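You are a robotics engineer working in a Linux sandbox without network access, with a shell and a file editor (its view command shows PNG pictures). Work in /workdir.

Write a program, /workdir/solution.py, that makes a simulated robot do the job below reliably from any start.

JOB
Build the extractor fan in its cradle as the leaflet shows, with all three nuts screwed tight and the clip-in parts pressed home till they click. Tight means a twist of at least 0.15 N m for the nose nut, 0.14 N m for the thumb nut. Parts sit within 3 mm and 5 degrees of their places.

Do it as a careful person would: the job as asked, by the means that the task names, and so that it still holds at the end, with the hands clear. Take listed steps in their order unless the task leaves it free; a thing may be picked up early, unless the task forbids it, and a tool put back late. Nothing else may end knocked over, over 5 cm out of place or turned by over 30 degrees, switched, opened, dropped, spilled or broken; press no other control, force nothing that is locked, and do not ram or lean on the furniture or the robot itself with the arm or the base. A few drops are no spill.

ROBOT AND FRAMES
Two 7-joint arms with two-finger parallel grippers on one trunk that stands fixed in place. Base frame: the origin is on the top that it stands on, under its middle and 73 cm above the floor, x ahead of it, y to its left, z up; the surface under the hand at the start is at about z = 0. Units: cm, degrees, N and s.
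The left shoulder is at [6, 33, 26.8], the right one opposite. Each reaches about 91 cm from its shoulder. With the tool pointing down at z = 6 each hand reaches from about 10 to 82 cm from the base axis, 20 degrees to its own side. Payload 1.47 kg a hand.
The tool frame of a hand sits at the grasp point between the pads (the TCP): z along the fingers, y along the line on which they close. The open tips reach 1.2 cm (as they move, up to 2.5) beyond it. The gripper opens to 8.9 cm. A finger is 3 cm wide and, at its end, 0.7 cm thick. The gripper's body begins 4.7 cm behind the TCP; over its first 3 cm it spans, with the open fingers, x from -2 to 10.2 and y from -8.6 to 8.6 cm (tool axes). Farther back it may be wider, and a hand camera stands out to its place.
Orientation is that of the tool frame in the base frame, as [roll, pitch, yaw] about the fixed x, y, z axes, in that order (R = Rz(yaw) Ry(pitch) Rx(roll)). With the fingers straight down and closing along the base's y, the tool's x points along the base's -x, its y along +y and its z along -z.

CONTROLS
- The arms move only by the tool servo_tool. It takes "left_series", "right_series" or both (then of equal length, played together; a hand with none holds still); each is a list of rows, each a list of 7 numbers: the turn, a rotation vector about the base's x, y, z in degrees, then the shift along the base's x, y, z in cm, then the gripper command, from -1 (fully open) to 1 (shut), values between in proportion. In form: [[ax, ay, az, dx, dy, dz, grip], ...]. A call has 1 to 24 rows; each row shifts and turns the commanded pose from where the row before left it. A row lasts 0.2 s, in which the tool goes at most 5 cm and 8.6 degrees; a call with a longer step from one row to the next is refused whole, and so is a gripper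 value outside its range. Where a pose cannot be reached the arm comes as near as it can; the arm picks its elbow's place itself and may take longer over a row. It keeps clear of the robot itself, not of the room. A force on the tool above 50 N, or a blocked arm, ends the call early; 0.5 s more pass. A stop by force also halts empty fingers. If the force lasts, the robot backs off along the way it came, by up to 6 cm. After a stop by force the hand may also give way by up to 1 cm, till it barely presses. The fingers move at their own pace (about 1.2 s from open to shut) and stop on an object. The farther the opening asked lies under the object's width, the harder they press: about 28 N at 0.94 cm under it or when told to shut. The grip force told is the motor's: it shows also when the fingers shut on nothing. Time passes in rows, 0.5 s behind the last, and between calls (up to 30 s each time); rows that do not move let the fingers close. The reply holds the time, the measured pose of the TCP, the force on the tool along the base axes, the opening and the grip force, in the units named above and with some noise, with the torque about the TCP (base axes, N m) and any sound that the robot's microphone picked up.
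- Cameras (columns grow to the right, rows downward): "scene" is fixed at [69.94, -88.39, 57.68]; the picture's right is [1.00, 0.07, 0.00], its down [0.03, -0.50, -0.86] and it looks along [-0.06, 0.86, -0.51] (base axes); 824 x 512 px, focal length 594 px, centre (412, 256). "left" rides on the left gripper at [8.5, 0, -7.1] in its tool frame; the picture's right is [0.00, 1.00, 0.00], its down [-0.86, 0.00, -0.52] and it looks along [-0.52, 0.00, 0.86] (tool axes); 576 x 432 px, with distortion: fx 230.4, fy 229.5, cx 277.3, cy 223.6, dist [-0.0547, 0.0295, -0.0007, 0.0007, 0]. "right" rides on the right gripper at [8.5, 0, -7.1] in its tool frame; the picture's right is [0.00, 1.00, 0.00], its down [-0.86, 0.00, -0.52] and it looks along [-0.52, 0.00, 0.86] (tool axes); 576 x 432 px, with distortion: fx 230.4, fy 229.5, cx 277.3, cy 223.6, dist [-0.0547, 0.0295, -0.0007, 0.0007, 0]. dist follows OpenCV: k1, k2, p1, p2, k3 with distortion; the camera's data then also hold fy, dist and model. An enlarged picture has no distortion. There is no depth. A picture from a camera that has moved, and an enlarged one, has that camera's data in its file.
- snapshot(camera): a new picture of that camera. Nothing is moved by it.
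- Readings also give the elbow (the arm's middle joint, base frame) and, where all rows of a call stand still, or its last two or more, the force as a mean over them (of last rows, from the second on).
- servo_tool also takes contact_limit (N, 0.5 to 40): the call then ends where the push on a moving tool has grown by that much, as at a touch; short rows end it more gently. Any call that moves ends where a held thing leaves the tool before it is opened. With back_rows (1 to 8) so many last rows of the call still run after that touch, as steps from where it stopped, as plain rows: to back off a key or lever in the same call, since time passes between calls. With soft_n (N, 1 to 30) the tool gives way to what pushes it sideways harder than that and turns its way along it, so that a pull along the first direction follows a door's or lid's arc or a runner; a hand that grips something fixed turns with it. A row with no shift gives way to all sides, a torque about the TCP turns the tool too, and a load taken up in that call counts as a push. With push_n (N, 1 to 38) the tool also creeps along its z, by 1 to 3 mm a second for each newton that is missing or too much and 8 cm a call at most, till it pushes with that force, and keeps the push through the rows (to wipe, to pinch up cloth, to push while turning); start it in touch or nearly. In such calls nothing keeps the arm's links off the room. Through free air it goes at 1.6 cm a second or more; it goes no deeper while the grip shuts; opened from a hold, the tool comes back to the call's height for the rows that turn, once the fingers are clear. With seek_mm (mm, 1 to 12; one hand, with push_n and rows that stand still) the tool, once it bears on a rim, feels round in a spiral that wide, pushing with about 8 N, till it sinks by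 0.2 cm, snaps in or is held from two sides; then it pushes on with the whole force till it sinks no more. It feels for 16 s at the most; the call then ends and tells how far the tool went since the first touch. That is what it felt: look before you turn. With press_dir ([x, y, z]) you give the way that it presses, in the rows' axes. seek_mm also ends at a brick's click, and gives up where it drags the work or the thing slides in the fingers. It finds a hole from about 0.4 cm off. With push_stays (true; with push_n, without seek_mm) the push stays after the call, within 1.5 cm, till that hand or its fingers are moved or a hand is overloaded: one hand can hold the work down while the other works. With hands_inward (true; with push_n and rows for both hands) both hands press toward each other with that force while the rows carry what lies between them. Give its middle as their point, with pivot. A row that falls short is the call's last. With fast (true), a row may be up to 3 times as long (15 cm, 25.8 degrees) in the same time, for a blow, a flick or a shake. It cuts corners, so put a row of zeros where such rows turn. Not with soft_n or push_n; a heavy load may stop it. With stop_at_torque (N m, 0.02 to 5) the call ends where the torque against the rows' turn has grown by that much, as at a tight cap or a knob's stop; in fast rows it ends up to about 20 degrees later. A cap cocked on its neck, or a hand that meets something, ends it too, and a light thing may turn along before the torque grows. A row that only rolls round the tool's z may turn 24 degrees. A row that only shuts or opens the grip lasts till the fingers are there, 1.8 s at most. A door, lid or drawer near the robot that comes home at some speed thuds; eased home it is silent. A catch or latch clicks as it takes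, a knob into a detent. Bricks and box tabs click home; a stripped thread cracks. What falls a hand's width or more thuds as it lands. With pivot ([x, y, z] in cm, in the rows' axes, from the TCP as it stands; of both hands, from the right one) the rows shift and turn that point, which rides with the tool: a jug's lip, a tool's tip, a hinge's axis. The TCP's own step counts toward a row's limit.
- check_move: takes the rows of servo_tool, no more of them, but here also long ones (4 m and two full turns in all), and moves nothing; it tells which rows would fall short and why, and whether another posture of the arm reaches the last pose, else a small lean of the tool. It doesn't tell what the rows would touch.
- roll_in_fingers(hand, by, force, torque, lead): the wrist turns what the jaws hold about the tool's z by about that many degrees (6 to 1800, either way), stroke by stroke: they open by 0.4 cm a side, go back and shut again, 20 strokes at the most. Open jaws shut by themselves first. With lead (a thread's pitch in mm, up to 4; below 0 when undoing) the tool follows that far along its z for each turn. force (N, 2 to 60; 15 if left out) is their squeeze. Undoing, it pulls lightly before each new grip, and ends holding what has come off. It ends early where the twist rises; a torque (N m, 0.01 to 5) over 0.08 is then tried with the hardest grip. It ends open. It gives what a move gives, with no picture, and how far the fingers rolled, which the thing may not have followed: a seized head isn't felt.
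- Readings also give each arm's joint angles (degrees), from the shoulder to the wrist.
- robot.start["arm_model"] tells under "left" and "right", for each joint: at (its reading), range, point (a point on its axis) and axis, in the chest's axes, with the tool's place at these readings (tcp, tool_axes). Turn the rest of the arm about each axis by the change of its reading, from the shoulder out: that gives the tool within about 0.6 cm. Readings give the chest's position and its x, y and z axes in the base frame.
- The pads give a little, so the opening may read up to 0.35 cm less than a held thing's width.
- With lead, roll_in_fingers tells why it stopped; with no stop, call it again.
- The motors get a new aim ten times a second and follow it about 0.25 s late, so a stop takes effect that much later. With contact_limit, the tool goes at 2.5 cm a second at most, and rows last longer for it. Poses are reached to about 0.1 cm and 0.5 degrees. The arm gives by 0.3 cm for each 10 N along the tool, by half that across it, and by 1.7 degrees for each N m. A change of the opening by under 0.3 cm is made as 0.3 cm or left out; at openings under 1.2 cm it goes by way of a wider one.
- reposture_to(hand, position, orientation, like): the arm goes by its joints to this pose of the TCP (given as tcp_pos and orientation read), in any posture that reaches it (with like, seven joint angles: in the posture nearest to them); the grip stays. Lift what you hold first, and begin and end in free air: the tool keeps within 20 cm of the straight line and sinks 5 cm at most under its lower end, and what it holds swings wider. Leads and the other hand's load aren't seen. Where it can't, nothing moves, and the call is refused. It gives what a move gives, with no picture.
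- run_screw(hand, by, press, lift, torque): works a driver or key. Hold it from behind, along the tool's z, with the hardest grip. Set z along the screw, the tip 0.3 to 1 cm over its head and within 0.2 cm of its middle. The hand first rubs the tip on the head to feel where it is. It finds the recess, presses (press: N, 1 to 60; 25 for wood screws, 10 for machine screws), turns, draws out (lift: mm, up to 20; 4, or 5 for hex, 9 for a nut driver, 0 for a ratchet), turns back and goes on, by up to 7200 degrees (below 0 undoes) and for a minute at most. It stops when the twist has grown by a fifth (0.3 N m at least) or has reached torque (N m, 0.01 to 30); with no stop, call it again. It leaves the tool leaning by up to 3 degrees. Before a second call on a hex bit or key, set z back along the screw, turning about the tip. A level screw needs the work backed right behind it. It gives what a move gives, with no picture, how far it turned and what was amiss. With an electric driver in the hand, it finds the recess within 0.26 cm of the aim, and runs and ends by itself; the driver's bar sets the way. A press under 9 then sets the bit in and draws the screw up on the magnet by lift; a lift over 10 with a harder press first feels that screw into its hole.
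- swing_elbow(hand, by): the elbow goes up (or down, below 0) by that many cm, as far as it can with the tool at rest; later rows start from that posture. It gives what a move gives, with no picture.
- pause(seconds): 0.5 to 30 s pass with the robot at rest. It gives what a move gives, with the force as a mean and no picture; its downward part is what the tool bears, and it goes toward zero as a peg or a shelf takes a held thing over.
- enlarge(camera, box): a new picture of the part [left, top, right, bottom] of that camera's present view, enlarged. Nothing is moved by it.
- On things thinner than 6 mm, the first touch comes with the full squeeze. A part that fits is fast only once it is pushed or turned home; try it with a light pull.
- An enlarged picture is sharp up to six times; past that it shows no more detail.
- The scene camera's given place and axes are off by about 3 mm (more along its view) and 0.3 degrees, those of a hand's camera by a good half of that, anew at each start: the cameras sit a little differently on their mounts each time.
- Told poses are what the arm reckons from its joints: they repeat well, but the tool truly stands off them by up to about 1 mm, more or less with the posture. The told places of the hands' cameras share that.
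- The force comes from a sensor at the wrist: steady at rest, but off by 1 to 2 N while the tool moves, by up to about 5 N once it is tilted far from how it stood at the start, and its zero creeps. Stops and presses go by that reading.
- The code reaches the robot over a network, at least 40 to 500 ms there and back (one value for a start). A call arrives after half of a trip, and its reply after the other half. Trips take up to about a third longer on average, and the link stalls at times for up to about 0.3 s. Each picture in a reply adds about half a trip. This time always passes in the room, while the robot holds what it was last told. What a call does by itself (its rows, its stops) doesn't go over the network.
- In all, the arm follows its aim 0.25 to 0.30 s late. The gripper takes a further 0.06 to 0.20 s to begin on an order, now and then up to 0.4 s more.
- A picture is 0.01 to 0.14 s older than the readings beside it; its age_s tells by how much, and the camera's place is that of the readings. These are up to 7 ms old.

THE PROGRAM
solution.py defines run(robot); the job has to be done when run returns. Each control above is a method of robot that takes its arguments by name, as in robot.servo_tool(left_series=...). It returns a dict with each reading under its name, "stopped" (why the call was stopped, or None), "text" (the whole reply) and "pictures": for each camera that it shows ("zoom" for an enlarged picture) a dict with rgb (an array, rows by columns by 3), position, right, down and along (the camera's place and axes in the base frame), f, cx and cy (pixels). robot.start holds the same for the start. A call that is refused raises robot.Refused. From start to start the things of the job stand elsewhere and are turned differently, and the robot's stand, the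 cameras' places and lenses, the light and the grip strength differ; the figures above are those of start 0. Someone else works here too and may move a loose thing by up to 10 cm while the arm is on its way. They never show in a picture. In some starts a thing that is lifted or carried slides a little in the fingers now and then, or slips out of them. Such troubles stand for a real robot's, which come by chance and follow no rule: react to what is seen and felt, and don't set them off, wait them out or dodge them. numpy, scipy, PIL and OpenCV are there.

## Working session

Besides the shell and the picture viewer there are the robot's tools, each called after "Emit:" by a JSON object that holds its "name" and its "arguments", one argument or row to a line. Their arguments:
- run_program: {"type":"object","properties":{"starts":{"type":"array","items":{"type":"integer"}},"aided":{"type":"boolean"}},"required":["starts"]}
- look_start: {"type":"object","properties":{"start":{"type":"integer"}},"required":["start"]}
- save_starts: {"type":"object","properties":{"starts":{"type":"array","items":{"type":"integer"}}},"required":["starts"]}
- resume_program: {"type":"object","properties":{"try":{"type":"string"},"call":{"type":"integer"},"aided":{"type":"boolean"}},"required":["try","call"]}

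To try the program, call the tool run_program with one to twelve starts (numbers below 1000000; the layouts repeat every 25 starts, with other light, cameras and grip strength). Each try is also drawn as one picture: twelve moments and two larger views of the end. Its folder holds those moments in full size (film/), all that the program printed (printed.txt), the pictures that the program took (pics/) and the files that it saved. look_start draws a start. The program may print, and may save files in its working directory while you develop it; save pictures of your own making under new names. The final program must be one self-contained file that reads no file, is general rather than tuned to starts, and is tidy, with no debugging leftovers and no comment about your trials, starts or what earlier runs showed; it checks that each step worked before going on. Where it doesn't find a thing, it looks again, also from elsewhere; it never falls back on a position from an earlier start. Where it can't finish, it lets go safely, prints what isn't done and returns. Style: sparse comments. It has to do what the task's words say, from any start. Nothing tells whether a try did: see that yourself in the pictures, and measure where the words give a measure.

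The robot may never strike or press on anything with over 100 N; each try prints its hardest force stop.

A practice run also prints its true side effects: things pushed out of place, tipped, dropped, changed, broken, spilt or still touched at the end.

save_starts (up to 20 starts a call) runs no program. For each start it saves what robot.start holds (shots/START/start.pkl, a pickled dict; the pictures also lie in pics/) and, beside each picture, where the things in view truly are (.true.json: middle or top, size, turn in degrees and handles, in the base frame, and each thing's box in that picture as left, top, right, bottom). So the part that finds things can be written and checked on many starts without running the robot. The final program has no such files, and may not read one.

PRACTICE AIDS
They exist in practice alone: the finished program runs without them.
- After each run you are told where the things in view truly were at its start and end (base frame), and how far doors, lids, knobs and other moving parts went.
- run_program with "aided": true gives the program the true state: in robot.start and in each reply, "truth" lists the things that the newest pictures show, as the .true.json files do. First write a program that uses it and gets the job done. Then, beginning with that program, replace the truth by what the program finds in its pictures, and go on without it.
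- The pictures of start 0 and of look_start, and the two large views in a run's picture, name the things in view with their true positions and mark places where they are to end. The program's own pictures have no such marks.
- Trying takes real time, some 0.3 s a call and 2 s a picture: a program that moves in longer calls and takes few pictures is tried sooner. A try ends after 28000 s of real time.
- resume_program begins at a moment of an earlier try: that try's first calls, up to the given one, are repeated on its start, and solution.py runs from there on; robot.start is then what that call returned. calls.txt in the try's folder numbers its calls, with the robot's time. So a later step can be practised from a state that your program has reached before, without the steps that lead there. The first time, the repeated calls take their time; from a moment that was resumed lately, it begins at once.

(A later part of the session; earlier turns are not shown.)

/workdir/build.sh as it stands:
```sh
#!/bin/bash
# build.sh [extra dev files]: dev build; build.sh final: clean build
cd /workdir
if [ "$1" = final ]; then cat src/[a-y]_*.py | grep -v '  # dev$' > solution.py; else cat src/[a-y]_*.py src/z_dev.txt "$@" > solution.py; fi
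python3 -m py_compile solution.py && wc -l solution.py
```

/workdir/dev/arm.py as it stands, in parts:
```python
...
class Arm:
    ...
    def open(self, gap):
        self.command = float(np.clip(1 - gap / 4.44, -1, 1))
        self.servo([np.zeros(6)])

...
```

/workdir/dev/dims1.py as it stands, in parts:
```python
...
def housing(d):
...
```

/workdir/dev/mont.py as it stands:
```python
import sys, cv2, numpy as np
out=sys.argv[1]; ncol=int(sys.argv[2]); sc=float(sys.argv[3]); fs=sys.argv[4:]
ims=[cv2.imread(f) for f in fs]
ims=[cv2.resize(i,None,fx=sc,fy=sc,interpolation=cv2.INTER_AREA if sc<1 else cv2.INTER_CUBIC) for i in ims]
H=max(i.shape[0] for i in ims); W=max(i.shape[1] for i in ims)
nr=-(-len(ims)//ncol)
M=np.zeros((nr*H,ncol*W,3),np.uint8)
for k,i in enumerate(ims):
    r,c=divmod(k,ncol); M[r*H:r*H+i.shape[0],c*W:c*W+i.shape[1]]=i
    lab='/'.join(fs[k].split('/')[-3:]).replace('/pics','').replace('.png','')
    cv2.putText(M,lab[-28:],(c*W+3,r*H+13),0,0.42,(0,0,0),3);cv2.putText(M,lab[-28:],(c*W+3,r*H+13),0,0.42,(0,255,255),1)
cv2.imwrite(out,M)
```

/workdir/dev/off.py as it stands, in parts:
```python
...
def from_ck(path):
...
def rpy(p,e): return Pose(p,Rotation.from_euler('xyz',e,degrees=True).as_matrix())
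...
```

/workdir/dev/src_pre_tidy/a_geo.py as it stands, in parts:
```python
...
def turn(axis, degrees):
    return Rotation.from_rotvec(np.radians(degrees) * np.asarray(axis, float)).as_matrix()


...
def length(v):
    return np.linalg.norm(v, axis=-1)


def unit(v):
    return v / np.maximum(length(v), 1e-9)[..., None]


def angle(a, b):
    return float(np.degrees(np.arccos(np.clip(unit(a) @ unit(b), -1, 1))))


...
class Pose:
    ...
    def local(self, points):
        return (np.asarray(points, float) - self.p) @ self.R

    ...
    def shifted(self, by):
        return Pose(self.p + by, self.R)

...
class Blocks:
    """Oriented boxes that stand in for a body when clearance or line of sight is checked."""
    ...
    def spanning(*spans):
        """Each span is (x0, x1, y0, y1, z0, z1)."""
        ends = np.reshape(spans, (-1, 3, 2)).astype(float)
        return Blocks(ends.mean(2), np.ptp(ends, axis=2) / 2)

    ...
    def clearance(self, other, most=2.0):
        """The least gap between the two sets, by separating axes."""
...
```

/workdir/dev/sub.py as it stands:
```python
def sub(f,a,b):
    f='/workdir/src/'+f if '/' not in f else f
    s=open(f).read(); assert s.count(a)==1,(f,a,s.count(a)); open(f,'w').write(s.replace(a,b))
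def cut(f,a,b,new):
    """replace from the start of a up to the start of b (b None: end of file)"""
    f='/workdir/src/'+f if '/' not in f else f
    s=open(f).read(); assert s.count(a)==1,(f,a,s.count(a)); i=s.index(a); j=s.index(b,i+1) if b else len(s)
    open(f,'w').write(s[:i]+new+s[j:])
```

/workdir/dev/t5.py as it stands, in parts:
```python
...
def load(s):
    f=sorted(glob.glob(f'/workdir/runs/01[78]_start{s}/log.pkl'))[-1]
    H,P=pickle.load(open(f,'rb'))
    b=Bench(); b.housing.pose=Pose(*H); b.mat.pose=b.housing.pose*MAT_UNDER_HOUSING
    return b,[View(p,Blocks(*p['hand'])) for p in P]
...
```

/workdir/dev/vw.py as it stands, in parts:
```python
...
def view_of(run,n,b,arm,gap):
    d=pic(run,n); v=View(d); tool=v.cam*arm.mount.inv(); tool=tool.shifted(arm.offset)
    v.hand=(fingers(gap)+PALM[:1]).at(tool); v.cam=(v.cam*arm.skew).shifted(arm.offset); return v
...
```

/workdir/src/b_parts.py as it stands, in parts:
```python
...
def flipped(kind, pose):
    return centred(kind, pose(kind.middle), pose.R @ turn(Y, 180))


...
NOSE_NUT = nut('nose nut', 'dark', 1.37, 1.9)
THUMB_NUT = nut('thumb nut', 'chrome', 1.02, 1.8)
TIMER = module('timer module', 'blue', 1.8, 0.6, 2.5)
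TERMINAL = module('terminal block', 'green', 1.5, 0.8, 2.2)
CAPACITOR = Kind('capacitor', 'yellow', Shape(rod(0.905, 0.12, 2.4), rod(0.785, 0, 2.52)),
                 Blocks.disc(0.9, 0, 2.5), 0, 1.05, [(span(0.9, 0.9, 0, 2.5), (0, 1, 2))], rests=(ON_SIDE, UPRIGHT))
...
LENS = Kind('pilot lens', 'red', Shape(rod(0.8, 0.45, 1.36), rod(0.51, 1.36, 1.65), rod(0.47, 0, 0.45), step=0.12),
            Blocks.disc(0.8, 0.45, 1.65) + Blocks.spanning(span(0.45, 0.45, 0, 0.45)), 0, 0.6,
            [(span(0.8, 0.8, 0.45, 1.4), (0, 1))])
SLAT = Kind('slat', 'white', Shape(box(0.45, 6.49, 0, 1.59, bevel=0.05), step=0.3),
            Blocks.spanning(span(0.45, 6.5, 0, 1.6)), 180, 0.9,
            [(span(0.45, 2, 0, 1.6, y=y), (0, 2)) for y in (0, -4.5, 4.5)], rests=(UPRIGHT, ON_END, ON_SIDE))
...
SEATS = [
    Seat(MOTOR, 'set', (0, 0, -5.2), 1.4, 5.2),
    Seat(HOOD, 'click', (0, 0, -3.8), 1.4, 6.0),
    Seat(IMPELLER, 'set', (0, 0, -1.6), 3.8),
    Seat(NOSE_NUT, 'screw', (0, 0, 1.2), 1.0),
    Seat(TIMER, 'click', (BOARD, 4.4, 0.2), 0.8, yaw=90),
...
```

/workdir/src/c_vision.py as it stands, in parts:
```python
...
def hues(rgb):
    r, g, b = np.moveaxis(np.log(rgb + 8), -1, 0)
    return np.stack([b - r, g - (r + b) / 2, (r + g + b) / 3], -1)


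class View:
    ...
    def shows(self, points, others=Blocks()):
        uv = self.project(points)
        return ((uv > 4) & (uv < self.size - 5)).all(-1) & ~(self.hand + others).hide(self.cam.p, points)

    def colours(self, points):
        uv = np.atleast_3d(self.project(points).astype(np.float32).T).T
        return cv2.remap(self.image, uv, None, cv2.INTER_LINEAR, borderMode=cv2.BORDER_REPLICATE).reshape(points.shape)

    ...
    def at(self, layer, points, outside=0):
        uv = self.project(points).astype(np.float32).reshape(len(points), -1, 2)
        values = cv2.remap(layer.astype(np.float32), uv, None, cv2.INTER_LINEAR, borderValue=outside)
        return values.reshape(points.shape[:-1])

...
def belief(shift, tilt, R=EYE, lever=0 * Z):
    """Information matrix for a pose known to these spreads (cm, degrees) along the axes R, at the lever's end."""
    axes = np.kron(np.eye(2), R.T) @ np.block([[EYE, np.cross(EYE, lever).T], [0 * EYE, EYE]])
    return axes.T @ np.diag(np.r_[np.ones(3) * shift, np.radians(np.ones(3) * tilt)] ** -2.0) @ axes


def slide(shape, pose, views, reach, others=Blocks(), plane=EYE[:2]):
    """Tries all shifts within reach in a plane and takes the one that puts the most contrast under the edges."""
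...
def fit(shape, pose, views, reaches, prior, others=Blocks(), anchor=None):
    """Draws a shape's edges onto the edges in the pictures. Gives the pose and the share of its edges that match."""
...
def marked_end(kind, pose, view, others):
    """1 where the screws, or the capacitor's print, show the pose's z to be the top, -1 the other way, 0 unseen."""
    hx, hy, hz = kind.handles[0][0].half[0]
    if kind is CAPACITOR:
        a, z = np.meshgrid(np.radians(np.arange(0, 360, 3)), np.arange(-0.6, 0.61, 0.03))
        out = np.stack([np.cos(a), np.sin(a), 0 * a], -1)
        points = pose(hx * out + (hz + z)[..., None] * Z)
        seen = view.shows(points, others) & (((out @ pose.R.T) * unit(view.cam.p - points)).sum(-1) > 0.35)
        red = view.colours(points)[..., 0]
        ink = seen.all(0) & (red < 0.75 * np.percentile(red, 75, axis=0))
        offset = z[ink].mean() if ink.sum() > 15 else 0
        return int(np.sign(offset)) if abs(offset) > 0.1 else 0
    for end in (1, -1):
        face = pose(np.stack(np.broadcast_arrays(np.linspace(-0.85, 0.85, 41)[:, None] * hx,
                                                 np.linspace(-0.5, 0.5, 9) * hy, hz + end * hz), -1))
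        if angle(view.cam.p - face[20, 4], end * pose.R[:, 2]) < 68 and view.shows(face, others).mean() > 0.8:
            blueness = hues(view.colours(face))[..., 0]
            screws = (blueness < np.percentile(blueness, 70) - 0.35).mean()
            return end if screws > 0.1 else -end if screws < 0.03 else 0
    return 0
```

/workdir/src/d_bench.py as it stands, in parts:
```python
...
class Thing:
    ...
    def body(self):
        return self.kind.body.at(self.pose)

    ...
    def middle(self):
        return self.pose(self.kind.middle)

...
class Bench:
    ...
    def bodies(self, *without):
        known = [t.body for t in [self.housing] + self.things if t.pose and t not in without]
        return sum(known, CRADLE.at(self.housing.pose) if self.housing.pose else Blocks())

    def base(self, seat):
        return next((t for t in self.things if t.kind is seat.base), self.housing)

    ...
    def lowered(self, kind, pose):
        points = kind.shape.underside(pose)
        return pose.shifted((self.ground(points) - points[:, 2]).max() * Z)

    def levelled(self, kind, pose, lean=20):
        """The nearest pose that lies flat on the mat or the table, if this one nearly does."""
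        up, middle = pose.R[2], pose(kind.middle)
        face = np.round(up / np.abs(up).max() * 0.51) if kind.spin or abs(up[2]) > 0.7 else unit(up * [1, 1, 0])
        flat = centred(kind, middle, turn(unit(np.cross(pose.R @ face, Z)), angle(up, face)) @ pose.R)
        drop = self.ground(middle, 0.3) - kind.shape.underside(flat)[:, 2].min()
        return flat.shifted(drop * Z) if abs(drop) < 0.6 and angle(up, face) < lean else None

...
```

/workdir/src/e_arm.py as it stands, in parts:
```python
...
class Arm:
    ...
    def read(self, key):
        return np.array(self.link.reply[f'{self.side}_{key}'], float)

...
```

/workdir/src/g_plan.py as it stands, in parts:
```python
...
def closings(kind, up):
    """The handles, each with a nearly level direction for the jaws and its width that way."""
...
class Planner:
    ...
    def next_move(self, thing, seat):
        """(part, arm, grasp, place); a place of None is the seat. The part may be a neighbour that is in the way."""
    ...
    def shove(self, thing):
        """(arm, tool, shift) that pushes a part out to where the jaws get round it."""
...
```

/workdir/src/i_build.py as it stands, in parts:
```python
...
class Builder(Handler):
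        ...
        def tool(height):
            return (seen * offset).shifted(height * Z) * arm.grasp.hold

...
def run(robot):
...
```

View /tmp/m.png

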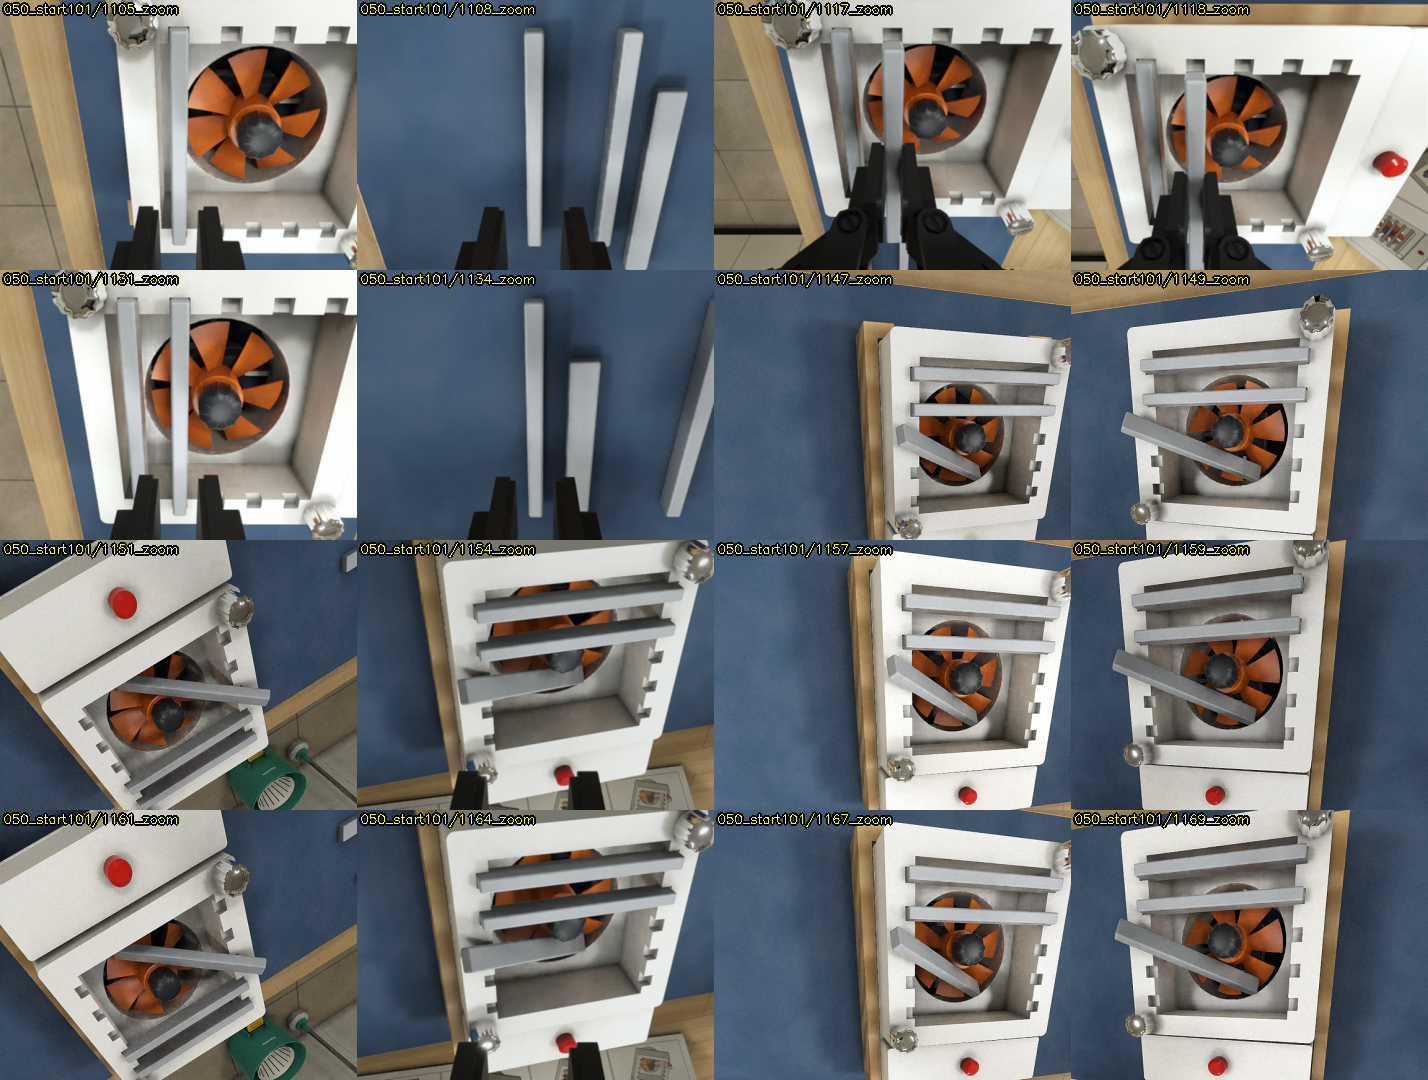

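```bash
cd /workdir && cat dev/drop.txt; cat dev/vw.py | head -30; cat dev/t14.py | head -40; python3 -c "import mujoco" ; python3 -c "import pybullet"
```

```text
# ---- dev: practice of the recovery; the program itself lets go of a carried part
import random, traceback
RNG = random.Random(int(time.time() * 1000))
STEP, DROPPED = [None], set()
_swing = Arm.swing
def _drop_swing(self, pose, q, splits=3):
    if self.held and splits == 3 and STEP[0] not in DROPPED and RNG.random() < CFG.get('p', {}).get(self.held.kind.name, CFG.get('p0', 0.3)):
        DROPPED.add(STEP[0])
        k = RNG.uniform(0.15, 1.0); j = self.read('joint angles'); mid = j + k * (q - j)
        if not _swing(self, self.forward(mid)[0], mid, 2): return False
        note('DROP', self.held.kind.name, 'at', round(k, 2), np.round(self.carried(self.held.kind.middle), 1))
        self.set_gap(self.grasp.width + 1.5); self.link.call('pause', seconds=0.5); self.set_gap(0)
        self.link.reply['stopped'] = 'held thing (let go for practice)'
        return False
    return _swing(self, pose, q, splits)
Arm.swing = _drop_swing
def _build_on(self):
    while self.todo:
        checkpoint(self); STEP[0] = SEATS.index(self.todo[0])
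        try: persist(self.next_step, CFG.get('tries', 6))
        except Trouble as e:
            note('GAVE UP', self.todo[0].kind.name, e); print('GAVE UP', STEP[0], self.todo[0].kind.name, e)
            kind = self.todo.pop(0).kind
            if kind in (COVER, FRAME, MOTOR): raise
            if kind is IMPELLER: self.todo.pop(0)
            lost = [t for t in self.bench.things if t.kind is kind and t.loose]
            t = min(lost, key=lambda t: (t.pose is not None, t.last_seen is None))
            t.loose, t.score = False, 1
            t.pose = t.pose or Pose([0, 200, 0])
_Builder.build_on = _build_on
exec(open('/workdir/dev/off.py').read())
import glob,re
def view_of(run,n,b,arm,gap):
    d=pic(run,n); v=View(d); tool=v.cam*arm.mount.inv(); tool=tool.shifted(arm.offset)
    v.hand=(fingers(gap)+PALM[:1]).at(tool); v.cam=(v.cam*arm.skew).shifted(arm.offset); return v
def last_view(run,kfile):
    im=cv2.imread(glob.glob(f'/workdir/runs/{run}/{kfile}')[0])[::8,::8].astype(float); bestn=None
    for f in glob.glob(f'/workdir/runs/{run}/pics/*_zoom.png'):
        e=np.abs(cv2.imread(f)[::8,::8]-im).mean()
        if bestn is None or e<bestn[0]: bestn=(e,int(f.split('/')[-1].split('_')[0]))
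    return bestn[1]
if __name__=='__main__':
  for run,n,k in (('031_start16',4,'k018_verify*'),('031_start17',4,'k016_verify*'),('031_start23',4,'k018_verify*'),('031_start24',4,'k021_verify*'),('031_start15',6,'k026_verify*'),('024_start26',4,'k*verify_module*'),('024_start33',4,'k*verify_module*'),('031_start18',6,'k*verify_block*'),('031_start22',16,'k063*'),('031_start22',16,'k064*'),('031_start22',16,'k065*')):
    b=from_ck(f'{run}/ck{n:02d}.pkl'); seat=SEATS[n]; t=thing_of(b,seat.kind); t.pose=b.bench.base(seat).pose*seat.pose
    v=view_of(run,last_view(run,k),b,b.arms[n!=16],1.8); out=[]
    for name,starts,prior in (('old',[t.pose],belief([0.05,0.05,0.4],[2,2,2])),('new',[t.pose.nudged(np.r_[0,0,0,np.radians(a)*t.pose.R[:,int(seat.kind in LONG)]]) for a in (0,-5,5)],belief([0.07,0.07,0.15],[6,6,3]))):
        p,m=best(fit(t.kind.shape,s,[v],(0.3,0.2,0.12,0.08),prior,b.bench.bodies(t),anchor=t.pose) for s in starts); e=t.pose.step_to(p)
        out.append(f'{name} {m:.2f} {np.round(e[:3],2)} {np.round(np.degrees(e[3:]),1)}')
    print(run,t.kind.name,*out)
exec(open('/workdir/dev/off.py').read())
import glob
CK=sorted(f[len('/workdir/runs/'):] for f in glob.glob('/workdir/runs/032_start*/ck00.pkl')+glob.glob('/workdir/runs/024_start*/ck00.pkl') if 'start27' not in f)
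def settle(B,kind,pose):
    ax=B.mat.pose.R[:,1]; m=pose(kind.middle)
    def at(a): return B.lowered(kind,centred(kind,m,turn(ax,a)@pose.R))
    a=0; h=lambda a: at(a)(kind.middle)[2]
    for d in (1,-1):
        while abs(a)<60 and h(a+d)<h(a)-1e-4: a+=d
    if a==0 and 0<B.off_mat(m)[0]:
        side=np.sign(B.mat.pose.local(m)[0])
        while abs(a)<60 and B.lowered(kind,at(a))(kind.body.corners)[:,2].min()>0.05: a+=side
    return at(a)
def setup(seed):
    rng=np.random.default_rng(seed); b=from_ck(CK[rng.integers(len(CK))]); B=b.bench; P=b.planner
    i=rng.choice([0,2,3,4,5,6,4,5,6,9,11,1,12]); seat=SEATS[i]; kind=seat.kind
    th=thing_of(b,kind)
    while True:
        x=rng.choice([rng.uniform(-23,15),-17.8+rng.uniform(-2,0.3),13.8+rng.uniform(-.3,1.8)]) if kind not in (HOOD,THUMB_NUT,SLAT) else rng.uniform(-12,10)
        y=rng.uniform(-37,0) if kind in MARKED+(LENS,) else rng.uniform(-4,39) if kind not in (HOOD,THUMB_NUT,SLAT) else rng.uniform(17,38)
        rest=ON_SIDE if kind in MARKED else ON_END if kind is SLAT else UPRIGHT
        pose=settle(B,kind,centred(kind,B.housing.pose([x,y,0]),turn(Z,rng.uniform(0,360))@rest))
        if kind.body.at(pose).clearance(B.bodies(th)+B.clutter)>0.8 and (B.off_mat(pose.p).max()>-1 or P.taken.distance(pose(kind.middle)+5*Z).min()>2.5): break
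    th.pose=pose; start=f'{kind.name} {show(pose)} local {x:.1f} {y:.1f}'
    for j,s in enumerate(SEATS[:i]):
        if s.kind is COVER and P.hemmed_in(th) and (m:=P.aside(th,P.taken)): th.pose=m[3]
        t=next(t for t in B.things if t.kind is s.kind and t.loose and t is not th); t.pose=B.base(s).pose*s.pose; t.loose=False
    return b,th,seat,start
def case(seed):
    return play(seed,*setup(seed))
def play(seed,b,th,seat,start):
    B=b.bench; P=b.planner; kind=th.kind
    line=''; t0=time.time()
    for k in range(8):
        m=P.next_move(th,seat)
        if m is None:
            s=P.shove(th)
            if not s: line+=' STUCK'; break
            line+=' shove'; th.pose=B.levelled(kind,B.lowered(kind,th.pose.shifted(s[2])),60) or th.pose.shifted(s[2]); continue
        t,arm,g,place=mTraceback (most recent call last):
  File "<string>", line 1, in <module>
    import pybullet
ModuleNotFoundError: No module named 'pybullet'
```

```bash
cd /workdir && grep -n -B12 -A14 "pop" runs/050_start97/log.txt | grep -v pushed | cut -c1-170; echo ------; grep -n -B50 "TROUBLE the terminal block cannot" runs/050_start95/log.txt | grep -E "t=|TROUBLE|confirm|top" | cut -c1-150; echo -----; grep -n -B3 -A3 "force" runs/050_start96/log.txt runs/050_start100/log.txt | cut -c1-190
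```

```text
302-  lowered 0.39 of 0.45 [ 0.06 -0.02] [0.2 0.2 0.2] [-0.04 -0.07  0.  ]
305-  firmer 0.39 [ 0.06 -0.01] [-0.2  0.   0.7]
306-  lifted 0.66 [ 0.1  0.1 -0.1]
307-  hold 0.86 [0.05 0.04 0.  ] [-0. -0.  0.] | slid 0.87 [0.   0.04 0.06] [-0.6  0.2  0. ]
308-  base 0.63 [0.01 0.03 0.06] [-0.02 -0.   -0.2 ]
309-  lowered -0.0 of 0.45 [-0.02 -0.05] [-0.3  0.   0.8] [-0.05 -0.09  0.01]
312-    ['heard: snap']
314:    ['heard: pop']
315-  relaxed [44.59 -7.51 13.28] [-0.5 -0.8  1.8]
316-    ['heard: snap']
317-  verify 0.84 [-0.03 -0.03  0.06] [ 0.1 -0.5 -0. ] 
318-== step 12 slat call 900 t=1650
319-t=1650 slat left slack 0.6 lean 0 -> None
320-  confirm slat 0.95 1.0 [44.36 27.42  1.2 ] [-0. -0. -0.] [ 0.04 -0.07 -0.01]
321-  took slat left 0.92 0.9
322-  hold 0.85 [ 0.   -0.02  0.  ] [ 0.   0.2 -0. ] | slid 0.85 [-0.   -0.02 -0.09] [ 0.   1.2 -0. ]
323-  base 0.94 [ 0.08 -0.03 -0.  ] [-0.02  0.05 -0.38]
324-  lowered 0.64 of 0.7 [ 0.03 -0.06] [-0.3 -1.5  0.4] [-0.13 -0.06  0.01]
------
162-t=722 terminal block right slack 0.3 lean 5 -> [49.16 10.05  1.99] [  90.    -0.  -115.7]
163-  confirm terminal block 0.86 1.0 [ 51.71 -19.48   1.99] [  90.    -0.  -145.5] [-0.01 -0.03 -0.05]
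164-  top 0
168-  confirm terminal block 0.93 1.0 [49.11 10.05  1.99] [  90.    -0.  -115.6] [-0.05  0.01 -0.  ]
169-  top 0
170-t=755 terminal block right slack 0.6 lean 35 -> [53.17  8.53  1.19] [ 0.   0.  64.4]
171-  confirm terminal block 0.9 1.0 [49.11 10.03  1.98] [  90.    0. -116.] [ 0.   -0.02 -0.  ]
172-  top 1
176-  confirm terminal block 0.9 1.0 [53.17  8.52  1.18] [-0.   0.  63.5] [-0.02  0.   -0.01]
177-  top 1
178-t=784 terminal block left slack 0.6 lean 0 -> None
179-  confirm terminal block 0.93 1.0 [53.12  8.47  1.19] [ 0.   0.  64.2] [-0.05 -0.05  0.  ]
180-  top -1
181-t=798 terminal block right slack 0.6 lean 55 -> [ 63.74 -46.45   1.99] [ 90.   -0.  154.2]
182-  confirm terminal block 0.92 1.0 [53.18  8.54  3.38] [-180.    -0.  -116.2] [ 0.07  0.07 -0.  ]
183-  top -1
184-t=813 terminal block left slack 0.6 lean 0 -> [48.17 10.52  1.19] [ 0.   0.  63.8]
185-  confirm terminal block 0.92 1.0 [53.12  8.46  1.19] [ 0.   0.  64.3] [-0.06 -0.08  0.  ]
186-  top -1
187-t=827 terminal block left slack 0.6 lean 35 -> [57.07 31.63  2.69] [85.7 90.   0. ]
188-  confirm terminal block 0.91 1.0 [53.15  8.45  3.39] [ 180.     0.  -115.9] [ 0.02 -0.01  0.  ]
189-  top -1
190-t=830 terminal block left slack 0.6 lean 0 -> [48.17 10.52  1.19] [ 0.   0.  64.1]
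191-  confirm terminal block 0.93 1.0 [53.13  8.47  1.19] [ 0.  -0.  64.3] [-0.01  0.02 -0.  ]
192-  top -1
193-t=834 terminal block left slack 0.6 lean 55 -> [52.07  8.44  2.69] [-4.3 90.   0. ]
194-  confirm terminal block 0.91 1.0 [53.18  8.59  3.39] [ 180.    -0.  -115.7] [ 0.05  0.12 -0.  ]
195-  top 1
199-  confirm terminal block 0.91 1.0 [51.93  8.42  2.69] [-11.5  90.   -7.4] [-0.12 -0.01 -0.  ]
200-  top -1
201-t=869 terminal block left slack 0.6 lean 35 -> [63.17  6.54  1.19] [ 0.   0.  64.1]
202-  confirm terminal block 0.9 1.0 [54.15  8.57  2.69] [ 156.4  -90.  -152.1] [ 0.02 -0.01 -0.  ]
203-  top 1
207-  confirm terminal block 0.91 1.0 [63.18  6.52  1.19] [-0.   0.  64.5] [-0.02 -0.05 -0.  ]
208-  top -1
209-t=897 terminal block right slack 0.6 lean 55 -> [46.16 16.05  1.99] [  90.    -0.  -115.5]
210-  confirm terminal block 0.92 1.0 [63.17  6.45  3.39] [-180.    -0.  -116.1] [-0.01 -0.07  0.  ]
211-  top -1
212:TROUBLE the terminal block cannot be brought to its seat
-----
runs/050_start96/log.txt-165-   pushed 46 [ 44.58 -12.5   12.55] [-3.  -1.2  9.8] [-0.12  0.1   0.02]
runs/050_start96/log.txt-166-   pushed 46 [ 44.56 -12.52  12.54] [-1.6 -0.3 15. ] [-0.12  0.11  0.01]
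runs/050_start96/log.txt-167-   pushed 46 [ 44.53 -12.53  12.47] [-3.9 -1.3 23.3] [-0.15  0.16  0.01]
runs/050_start96/log.txt:168:    stopped: servo_tool stopped in row 4 (right hand): the force on the tool passed its limit at 50 N (the readings are from after the stop); the commande
runs/050_start96/log.txt-169-    ['heard: snap']
runs/050_start96/log.txt-170-   pushed 46 [ 44.46 -12.52  12.16] [-0.4 -0.3  0. ] [-0.01  0.    0.01]
runs/050_start96/log.txt-171-  relaxed [ 44.48 -12.51  12.16] [-0.6  0.1  0.2]
--
runs/050_start100/log.txt-173-   pushed 46 [44.72 -7.52 12.56] [-2.1 -2.2  9.1] [-0.14 -0.06  0.01]
runs/050_start100/log.txt-174-   pushed 46 [44.71 -7.53 12.55] [-1.5 -1.3 14.6] [-0.11 -0.01  0.  ]
runs/050_start100/log.txt-175-   pushed 46 [44.68 -7.56 12.51] [-2.3 -0.6 21.2] [-0.11 -0.05  0.  ]
runs/050_start100/log.txt:176:    stopped: servo_tool stopped in row 3 (right hand): the force on the tool passed its limit at 50 N (the readings are from after the stop); the commande
runs/050_start100/log.txt-177-    ['heard: snap']
runs/050_start100/log.txt-178-   pushed 46 [44.63 -7.6  12.2 ] [-0.4 -0.4  0.9] [-0.12 -0.17  0.  ]
runs/050_start100/log.txt-179-  relaxed [44.65 -7.58 12.2 ] [ 0.2 -0.5  0.3]
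```

```bash
cd /workdir && sed -n 150,163p runs/050_start95/log.txt | cut -c1-140; sed -n 212,240p runs/050_start95/log.txt | grep -v pushed | cut -c1-140; grep enlarge runs/050_start95/calls.txt | awk '$2>770 && $2<960 {printf "%s:%s ", $1,$2}'; echo; grep -n enlarge runs/050_start95/calls.txt | awk -F'[: ]' '$3>770 && $3<960 {print NR}' | tr '\n' ' ' > /tmp/idx; python3 - <<'EOF'
import glob,os,subprocess
d='/workdir/runs/050_start95'
N=sorted(int(f.split('/')[-1].split('_')[0]) for f in glob.glob(d+'/pics/*_zoom.png'))
T=[float(l.split()[1]) for l in open(d+'/calls.txt') if 'enlarge' in l]
print(len(N),len(T))
sel=[n for n,t in zip(N,T) if 776<t<905]
print([(n,t) for n,t in zip(N,T) if 776<t<905])
subprocess.run(['python3','/workdir/dev/mont.py','/tmp/m.png','4','0.55']+[f'{d}/pics/{n:03d}_zoom.png' for n in sel[:16]])
EOF
```

```text
  verify 0.85 [-0.05  0.    0.13] [-0.1  1.4 -0. ] 
  pressing [-0.   -0.01  0.43]
   pushed 46 [44.58 -7.41 12.61] [-2.2 -1.7  9. ] [-0.19  0.07 -0.01]
   pushed 46 [44.56 -7.42 12.6 ] [-1.9 -1.8 14.7] [-0.18  0.05  0.01]
   pushed 46 [44.53 -7.44 12.54] [-2.4 -2.3 21.9] [-0.17  0.05  0.01]
    ['heard: snap']
   pushed 46 [44.51 -7.44 12.21] [-0.2 -0.8 22. ] [-0.1  -0.07  0.  ]
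  relaxed [44.45 -7.32 12.29] [ 0.  -0.2  0. ]
  verify 0.9 [-0.02  0.02 -0.04] [-0.1  0.9 -0. ] 
== step 6 terminal block call 410 t=717
  confirm terminal block 0.89 1.0 [ 50.47 -17.64   2.04] [90.   0.  34.3] [-0.01  0.04  0.06]
  top -1
t=722 terminal block right slack 0.3 lean 5 -> [49.16 10.05  1.99] [  90.    -0.  -115.7]
  confirm terminal block 0.86 1.0 [ 51.71 -19.48   1.99] [  90.    -0.  -145.5] [-0.01 -0.03 -0.05]
TROUBLE the terminal block cannot be brought to its seat
t=911 terminal block left slack 0.6 lean 0 -> None
  confirm terminal block 0.93 1.0 [63.13  6.46  1.19] [ 0.   0.  64.6] [-0.04  0.01 -0.  ]
  top 1
  took terminal block left 1.59 1.6
  hold 0.87 [-0.12  0.1  -0.  ] [ 0.2  0.  -0.3] | slid 0.8 [-0.    0.1  -0.17] [ 0.7  0.7 -0.3]
  base 0.94 [0.   0.07 0.02] [0.07 0.1  0.1 ]
  lowered 0.71 of 0.8 [-0.08 -0.04] [-0.7  0.1  0.2] [ 0.09 -0.04  0.01]
  firmer 0.09 [0.02 0.01] [-0.6  2.   1.6]
  relaxed [ 44.72 -12.1   10.92] [-0.4  0.6  0.7]
  verify 0.92 [-0.01 -0.01 -0.01] [-0.   1.  -0.1] 
  pressing [ 0.02 -0.    0.07]
    ['heard: snap']
  relaxed [ 44.5  -11.88  11.92] [ 0.1  0.1 -0.1]
  verify 0.89 [-0.   -0.02 -0.04] [-0.7  1.4 -0.4] 
445:777.0 450:784.5 456:798.3 463:813.7 469:827.0 472:830.7 475:834.0 480:844.2 490:862.0 495:869.5 498:872.1 508:890.2 513:897.6 520:911.2 526:922.7 535:939.5 536:939.9 
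178 178
[(492, 777.0), (498, 784.5), (504, 798.3), (511, 813.7), (518, 827.0), (521, 830.7), (524, 834.0), (529, 844.2), (539, 862.0), (544, 869.5), (548, 872.1), (558, 890.2), (563, 897.6)]
```

View /tmp/m.png

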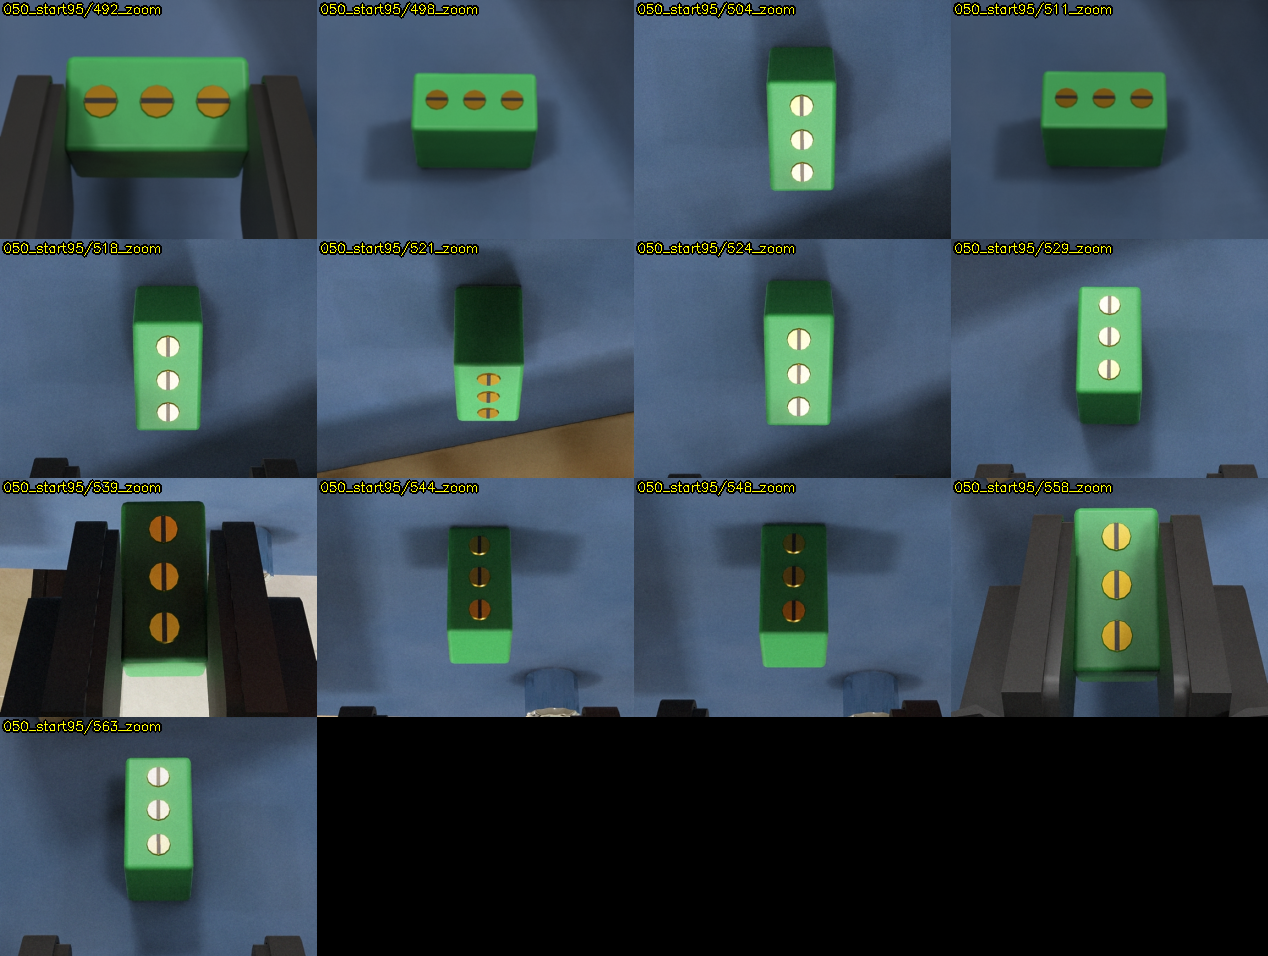

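```bash
cd /workdir && cat > dev/t36.py <<'EOF'
# collects colours on the visible end faces of timer and terminal from recorded runs
exec(open('/workdir/dev/vw2.py').read().split("\nif __name__")[0])
import warnings; warnings.simplefilter('ignore')
def one(run):
    b=from_ck(run+'/ck00.pkl'); out=[]; poses=[]
    for l in open(f'/workdir/runs/{run}/log.txt'):
        m=re.match(r'  confirm (timer module|terminal block) (\S+) \S+ \[(.*?)\] \[(.*?)\]',l)
        if m and float(m[2])>.7: poses.append((TIMER if 'timer' in m[1] else TERMINAL, rpy(np.array(m[3].split(),float),np.array(m[4].split(),float))))
    for f in glob.glob(f'/workdir/runs/{run}/pics/*_zoom.json'):
        d=json.load(open(f)); n=int(f.split('/')[-1].split('_')[0]); v=None; done=set()
        for kind,pose in poses:
            mid=pose(kind.middle)
            if kind in done or angle(mid-np.array(d['position']),np.array(d['along']))>4 or d['f']<600: continue
            v=v or view_of(run,n,b,b.arms[int(mid[1]<0)],4)
            p,m=fit(kind.shape,slide(kind.shape,pose,[v],.4),[v],(.3,.2,.1,.08),belief([.3,.3,.1],[1,1,3]))
            if m<.8: continue
            done.add(kind); hx,hy,hz=kind.handles[0][0].half[0]
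            for end in (1,-1):
                face=p(np.stack(np.broadcast_arrays(np.linspace(-0.85,0.85,41)[:,None]*hx,np.linspace(-0.5,0.5,9)*hy,hz+end*hz),-1))
                if angle(v.cam.p-face[20,4],end*p.R[:,2])<68 and v.shows(face).mean()>.8: out.append((run,n,kind.name,v.colours(face)))
    return out
if __name__=='__main__':
    from multiprocessing import Pool
    cv2.setNumThreads(1)
    with Pool(2) as p: R=sum(p.map(one,sorted(f.split('/')[-2] for a in ('043','044','049','050') for f in glob.glob(f'/workdir/runs/{a}*/ck00.pkl'))),[])
    pickle.dump(R,open('/workdir/dev/faces.pkl','wb')); print(len(R))
EOF
time python3 dev/t36.py && cat > dev/t37.py <<'EOF'
exec(open('/workdir/dev/off.py').read())
R=pickle.load(open('/workdir/dev/faces.pkl','rb')); rows=[]
for run,n,name,c in R:
    h=hues(c); old=(h[...,0]<np.percentile(h[...,0],70)-.35).mean()
    d=length(h[...,:2]-np.median(h[...,:2],(0,1)))
    own=h[...,0] if 'timer' in name else h[...,1]
    rows.append((name,old,(d>.25).mean(),(own<np.percentile(own,70)-.25).mean(),run,n,c))
for name in ('timer module','terminal block'):
    r=[x for x in rows if x[0]==name]
    for k,l in ((1,'old'),(2,'dev'),(3,'own')): print(name,l,np.histogram([x[k] for x in r],[0,.01,.03,.06,.1,.15,.2,.3,.4,1])[0])
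rows.sort(key=lambda x:(x[0],x[3]))
tiles=[cv2.copyMakeBorder(cv2.resize(np.uint8(x[6].transpose(1,0,2)[...,::-1]),(82,27)),1,1,1,1,0) for x in rows]
tiles+=[0*tiles[0]]*(-len(tiles)%16)
cv2.imwrite('/tmp/m.png',np.vstack([np.hstack(tiles[i:i+16]) for i in range(0,len(tiles),16)]))
EOF
python3 dev/t37.py
```

```text
183
timer module old [ 9  0  0  0  0  0  0 74 25]
timer module dev [ 9  0  0  0  0  0  0 59 40]
timer module own [ 7  0  0  1  1  0  0 67 32]
terminal block old [ 6  5  2  2  3  1 40 16  0]
terminal block dev [ 6  0  0  0  0  0  0 63  6]
terminal block own [ 6  0  0 30  6  4 23  6  0]
real	0m12.696s
user	0m17.664s
sys	0m0.712s
```

View /tmp/m.png

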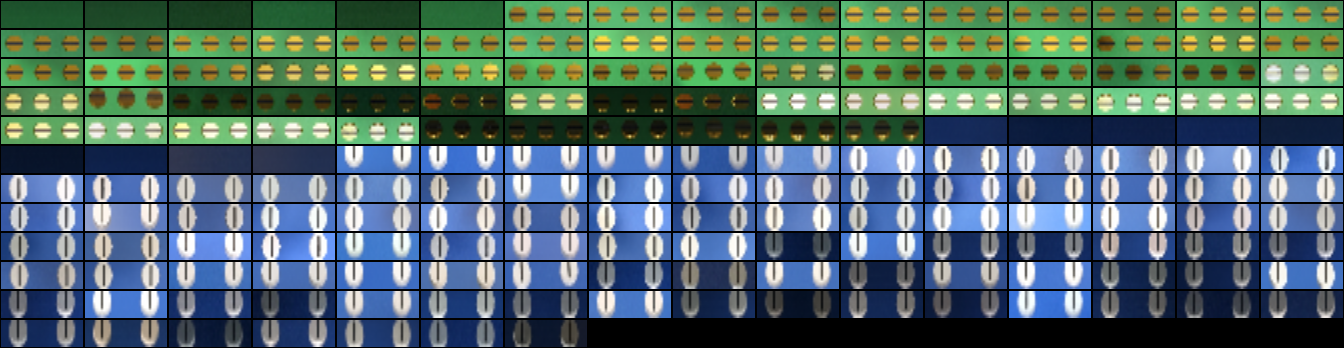

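```bash
cd /workdir && python3 - <<'EOF'
exec(open('/workdir/dev/sub.py').read())
sub('c_vision.py', """            blueness = hues(view.colours(face))[..., 0]
            screws = (blueness < np.percentile(blueness, 70) - 0.35).mean()
            return end if screws > 0.1 else -end if screws < 0.03 else 0
""", """            hue = hues(view.colours(face))[..., :2]
            screws = (length(hue - np.median(hue, (0, 1))) > 0.25).mean()
            return end if screws > 0.12 else -end if screws < 0.03 else 0
""")
EOF
./build.sh
cat > dev/t38.py <<'EOF'
# own rough drop model (boxes from the part models) -> plausible landing poses
exec(open('/workdir/dev/off.py').read())
import mujoco, glob
RUNS=sorted(f.split('/')[-2] for f in glob.glob('/workdir/runs/049*/ck16.pkl')+glob.glob('/workdir/runs/050*/ck16.pkl'))
def quat(R): x,y,z,w=Rotation.from_matrix(R).as_quat(); return f'{w} {x} {y} {z}'
def geoms(B): return ''.join(f'<geom type="box" pos="{m[0]} {m[1]} {m[2]}" size="{h[0]} {h[1]} {h[2]}" quat="{quat(a.T)}"/>' for m,h,a in zip(B.mid/100,B.half/100,B.axes))
def own(kind):
    if kind in (THUMB_NUT,NOSE_NUT,CAPACITOR,LENS):
        r,h={THUMB_NUT:(1.02,1.7),NOSE_NUT:(1.37,1.75),CAPACITOR:(.9,2.5),LENS:(.8,1.4)}[kind]
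        return f'<geom type="cylinder" size="{r/100} {h/200}" pos="0 0 {h/200}" condim="6" friction="0.6 0.005 0.001"/>'
    return geoms(kind.body)
def drop(args):
    seed,steps=args; rng=np.random.default_rng(seed); run=RUNS[rng.integers(len(RUNS))]; n=int(rng.choice(steps))
    b=from_ck(f'{run}/ck{n:02d}.pkl'); B=b.bench; seat=SEATS[n]; kind=seat.kind
    th=min((t for t in B.things if t.kind is kind and t.loose and t.pose),key=lambda t:(t.pose.tilt//10,t.middle[0]*(-1 if seat.pose.p[0]>6 else 1)))
    goal=B.base(seat).pose*seat.pose; k=rng.uniform(.45,1)
    p=th.pose.p+(goal.p-th.pose.p)*k+rng.normal(0,1,3)*(1-k)*3; p[2]=goal.p[2]+seat.clear+1.5+rng.uniform(0,4)
    R=turn(Z,goal.yaw+rng.normal(0,60)*(1-k))@turn(X,rng.normal(0,6))@turn(Y,rng.normal(0,3))
    scene=B.bodies(th)+B.mat.body+B.clutter+Blocks.spanning((0,85,-80,60,-5,0))
    if kind.body.at(Pose(p,R)).clearance(scene)<.2: return None
    m=mujoco.MjModel.from_xml_string(f'<mujoco><option timestep="0.0005" cone="elliptic"/><default><geom friction="0.6" solref="0.003 {rng.uniform(.3,1)}"/></default><worldbody>{geoms(scene)}<body pos="{p[0]/100} {p[1]/100} {p[2]/100}" quat="{quat(R)}"><freejoint/>{own(kind)}</body></worldbody></mujoco>')
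    d=mujoco.MjData(m); d.qvel[:3]=unit((goal.p-th.pose.p)*[1,1,0])*rng.uniform(0,.2); d.qvel[3:]=rng.normal(0,1,3)
    mujoco.mj_step(m,d,5000); q=d.qpos
    if np.abs(d.qvel[:3]).max()>.01 or q[2]<-.03: return None
    return dict(seed=seed,run=run,n=n,i=B.things.index(th),p=q[:3]*100,R=Rotation.from_quat(np.r_[q[4:],q[3]]).as_matrix())
if __name__=='__main__':
    from multiprocessing import Pool
    jobs=[(s,(12,13,14,15,16)) for s in range(160)]+[(1000+s,(9,10)) for s in range(80)]+[(2000+s,(4,5,6,11,3)) for s in range(100)]+[(3000+s,(7,8)) for s in range(40)]
    with Pool(2) as p: R=[r for r in p.map(drop,jobs) if r]
    pickle.dump(R,open('/workdir/dev/drops.pkl','wb')); print(len(R))
EOF
time python3 dev/t38.py
cat > dev/t39.py <<'EOF'
exec(open('/workdir/dev/off.py').read())
D=pickle.load(open('/workdir/dev/drops.pkl','rb'))
def setup(d):
    b=from_ck(f"{d['run']}/ck{d['n']:02d}.pkl"); th=b.bench.things[d['i']]; th.pose=Pose(d['p'],d['R']); th.top_known=False
    if th.kind is SLAT and th.pose.R[2,2]<-.1: th.pose=flipped(SLAT,th.pose)
    return b,th,SEATS[d['n']]
def case(d):
    b,th,seat=setup(d); B=b.bench; P=b.planner; kind=th.kind; line=''; t0=time.time()
    loc=B.housing.pose.local(th.middle); up=th.pose.R[2]; where='fan' if loc[2]>-4.5 and abs(loc[0]+2.5)<11.5 and abs(loc[1])<9.1 else 'flat' if th.flat else 'lean'
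    for k in range(7):
        m=P.next_move(th,seat)
        if m is None:
            s=P.shove(th)
            if not s: line+=' STUCK'; break
            line+=' shove'; th.pose=B.levelled(kind,B.lowered(kind,th.pose.shifted(s[2])),60) or th.pose.shifted(s[2]); continue
        t,arm,g,place=m; tool=t.pose*g.hold
        line+=f" {arm.side[0]}{'' if t is th else '['+t.kind.name+']'}{angle(tool.R[:,2],-Z):.0f}{'*' if g.slack<.5 else ''}{'' if any(abs(g.width-w)<.02 for _,_,w in closings(t.kind,t.pose.R[2])) else 'SKEW'}"
        if place is None: break
        t.pose=B.levelled(t.kind,place,60) or place
    else: line+=' LOOP'
    return d['seed'],kind.name,where,line,f"{d['n']} loc {np.round(loc,1)} up {np.round(up,2)} {time.time()-t0:.0f}s"
if __name__=='__main__':
    from multiprocessing import Pool; from collections import Counter
    cv2.setNumThreads(1); C=Counter(); sel=[d for d in D if SEATS[d['n']].kind.name.split()[-1] in sys.argv[1:] or str(d['seed']) in sys.argv[1:]]
    with Pool(2) as p:
        for seed,name,where,line,info in p.imap(case,sel):
            bad='STUCK' in line or 'LOOP' in line; C[name,where,'bad' if bad else 'ok']+=1
            if bad or 'shove' in line or '-v' in sys.argv: print(seed,name,where,line,'|',info,flush=True)
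    print(sorted(C.items()))
EOF
time timeout 560 python3 dev/t39.py slat
```

```text
2104 solution.py
376
1 slat fan  shove r10 r35 r35 r0 | 14 loc [ 0.9 -0.4  4.8] up [ 1. -0.  0.] 10s
13 slat fan  STUCK | 16 loc [-4.7  2.3  3.2] up [ 0.9  -0.43 -0.05] 11s
68 slat fan  STUCK | 14 loc [1.1 2.4 4.7] up [ 0.67 -0.18  0.72] 0s
77 slat fan  STUCK | 15 loc [1.4 6.5 5.3] up [0.77 0.07 0.63] 0s
82 slat fan  STUCK | 16 loc [-4.2  1.9  3.5] up [ 0.55 -0.42  0.72] 0s
103 slat lean  STUCK | 13 loc [-2.6 13.2 -1.8] up [0.61 0.51 0.6 ] 0s
108 slat fan  STUCK | 16 loc [-0.9  5.9  5.7] up [0.68 0.19 0.71] 0s
113 slat flat  shove r25 l0 | 12 loc [-1.9 11.6 -5.1] up [0. 0. 1.] 11s
118 slat fan  STUCK | 16 loc [-3.7  0.9  2.9] up [ 0.93 -0.38  0.  ] 10s
143 slat fan  shove r10 r35 l55 r0 | 14 loc [ 0.9 -0.5  4.8] up [ 1. -0.  0.] 10s
[(('slat', 'fan', 'bad'), 6), (('slat', 'fan', 'ok'), 63), (('slat', 'flat', 'ok'), 69), (('slat', 'lean', 'bad'), 1), (('slat', 'lean', 'ok'), 19)]
real	0m12.794s
user	0m24.447s
sys	0m0.471s

real	1m18.509s
user	2m33.993s
sys	0m1.702s
```

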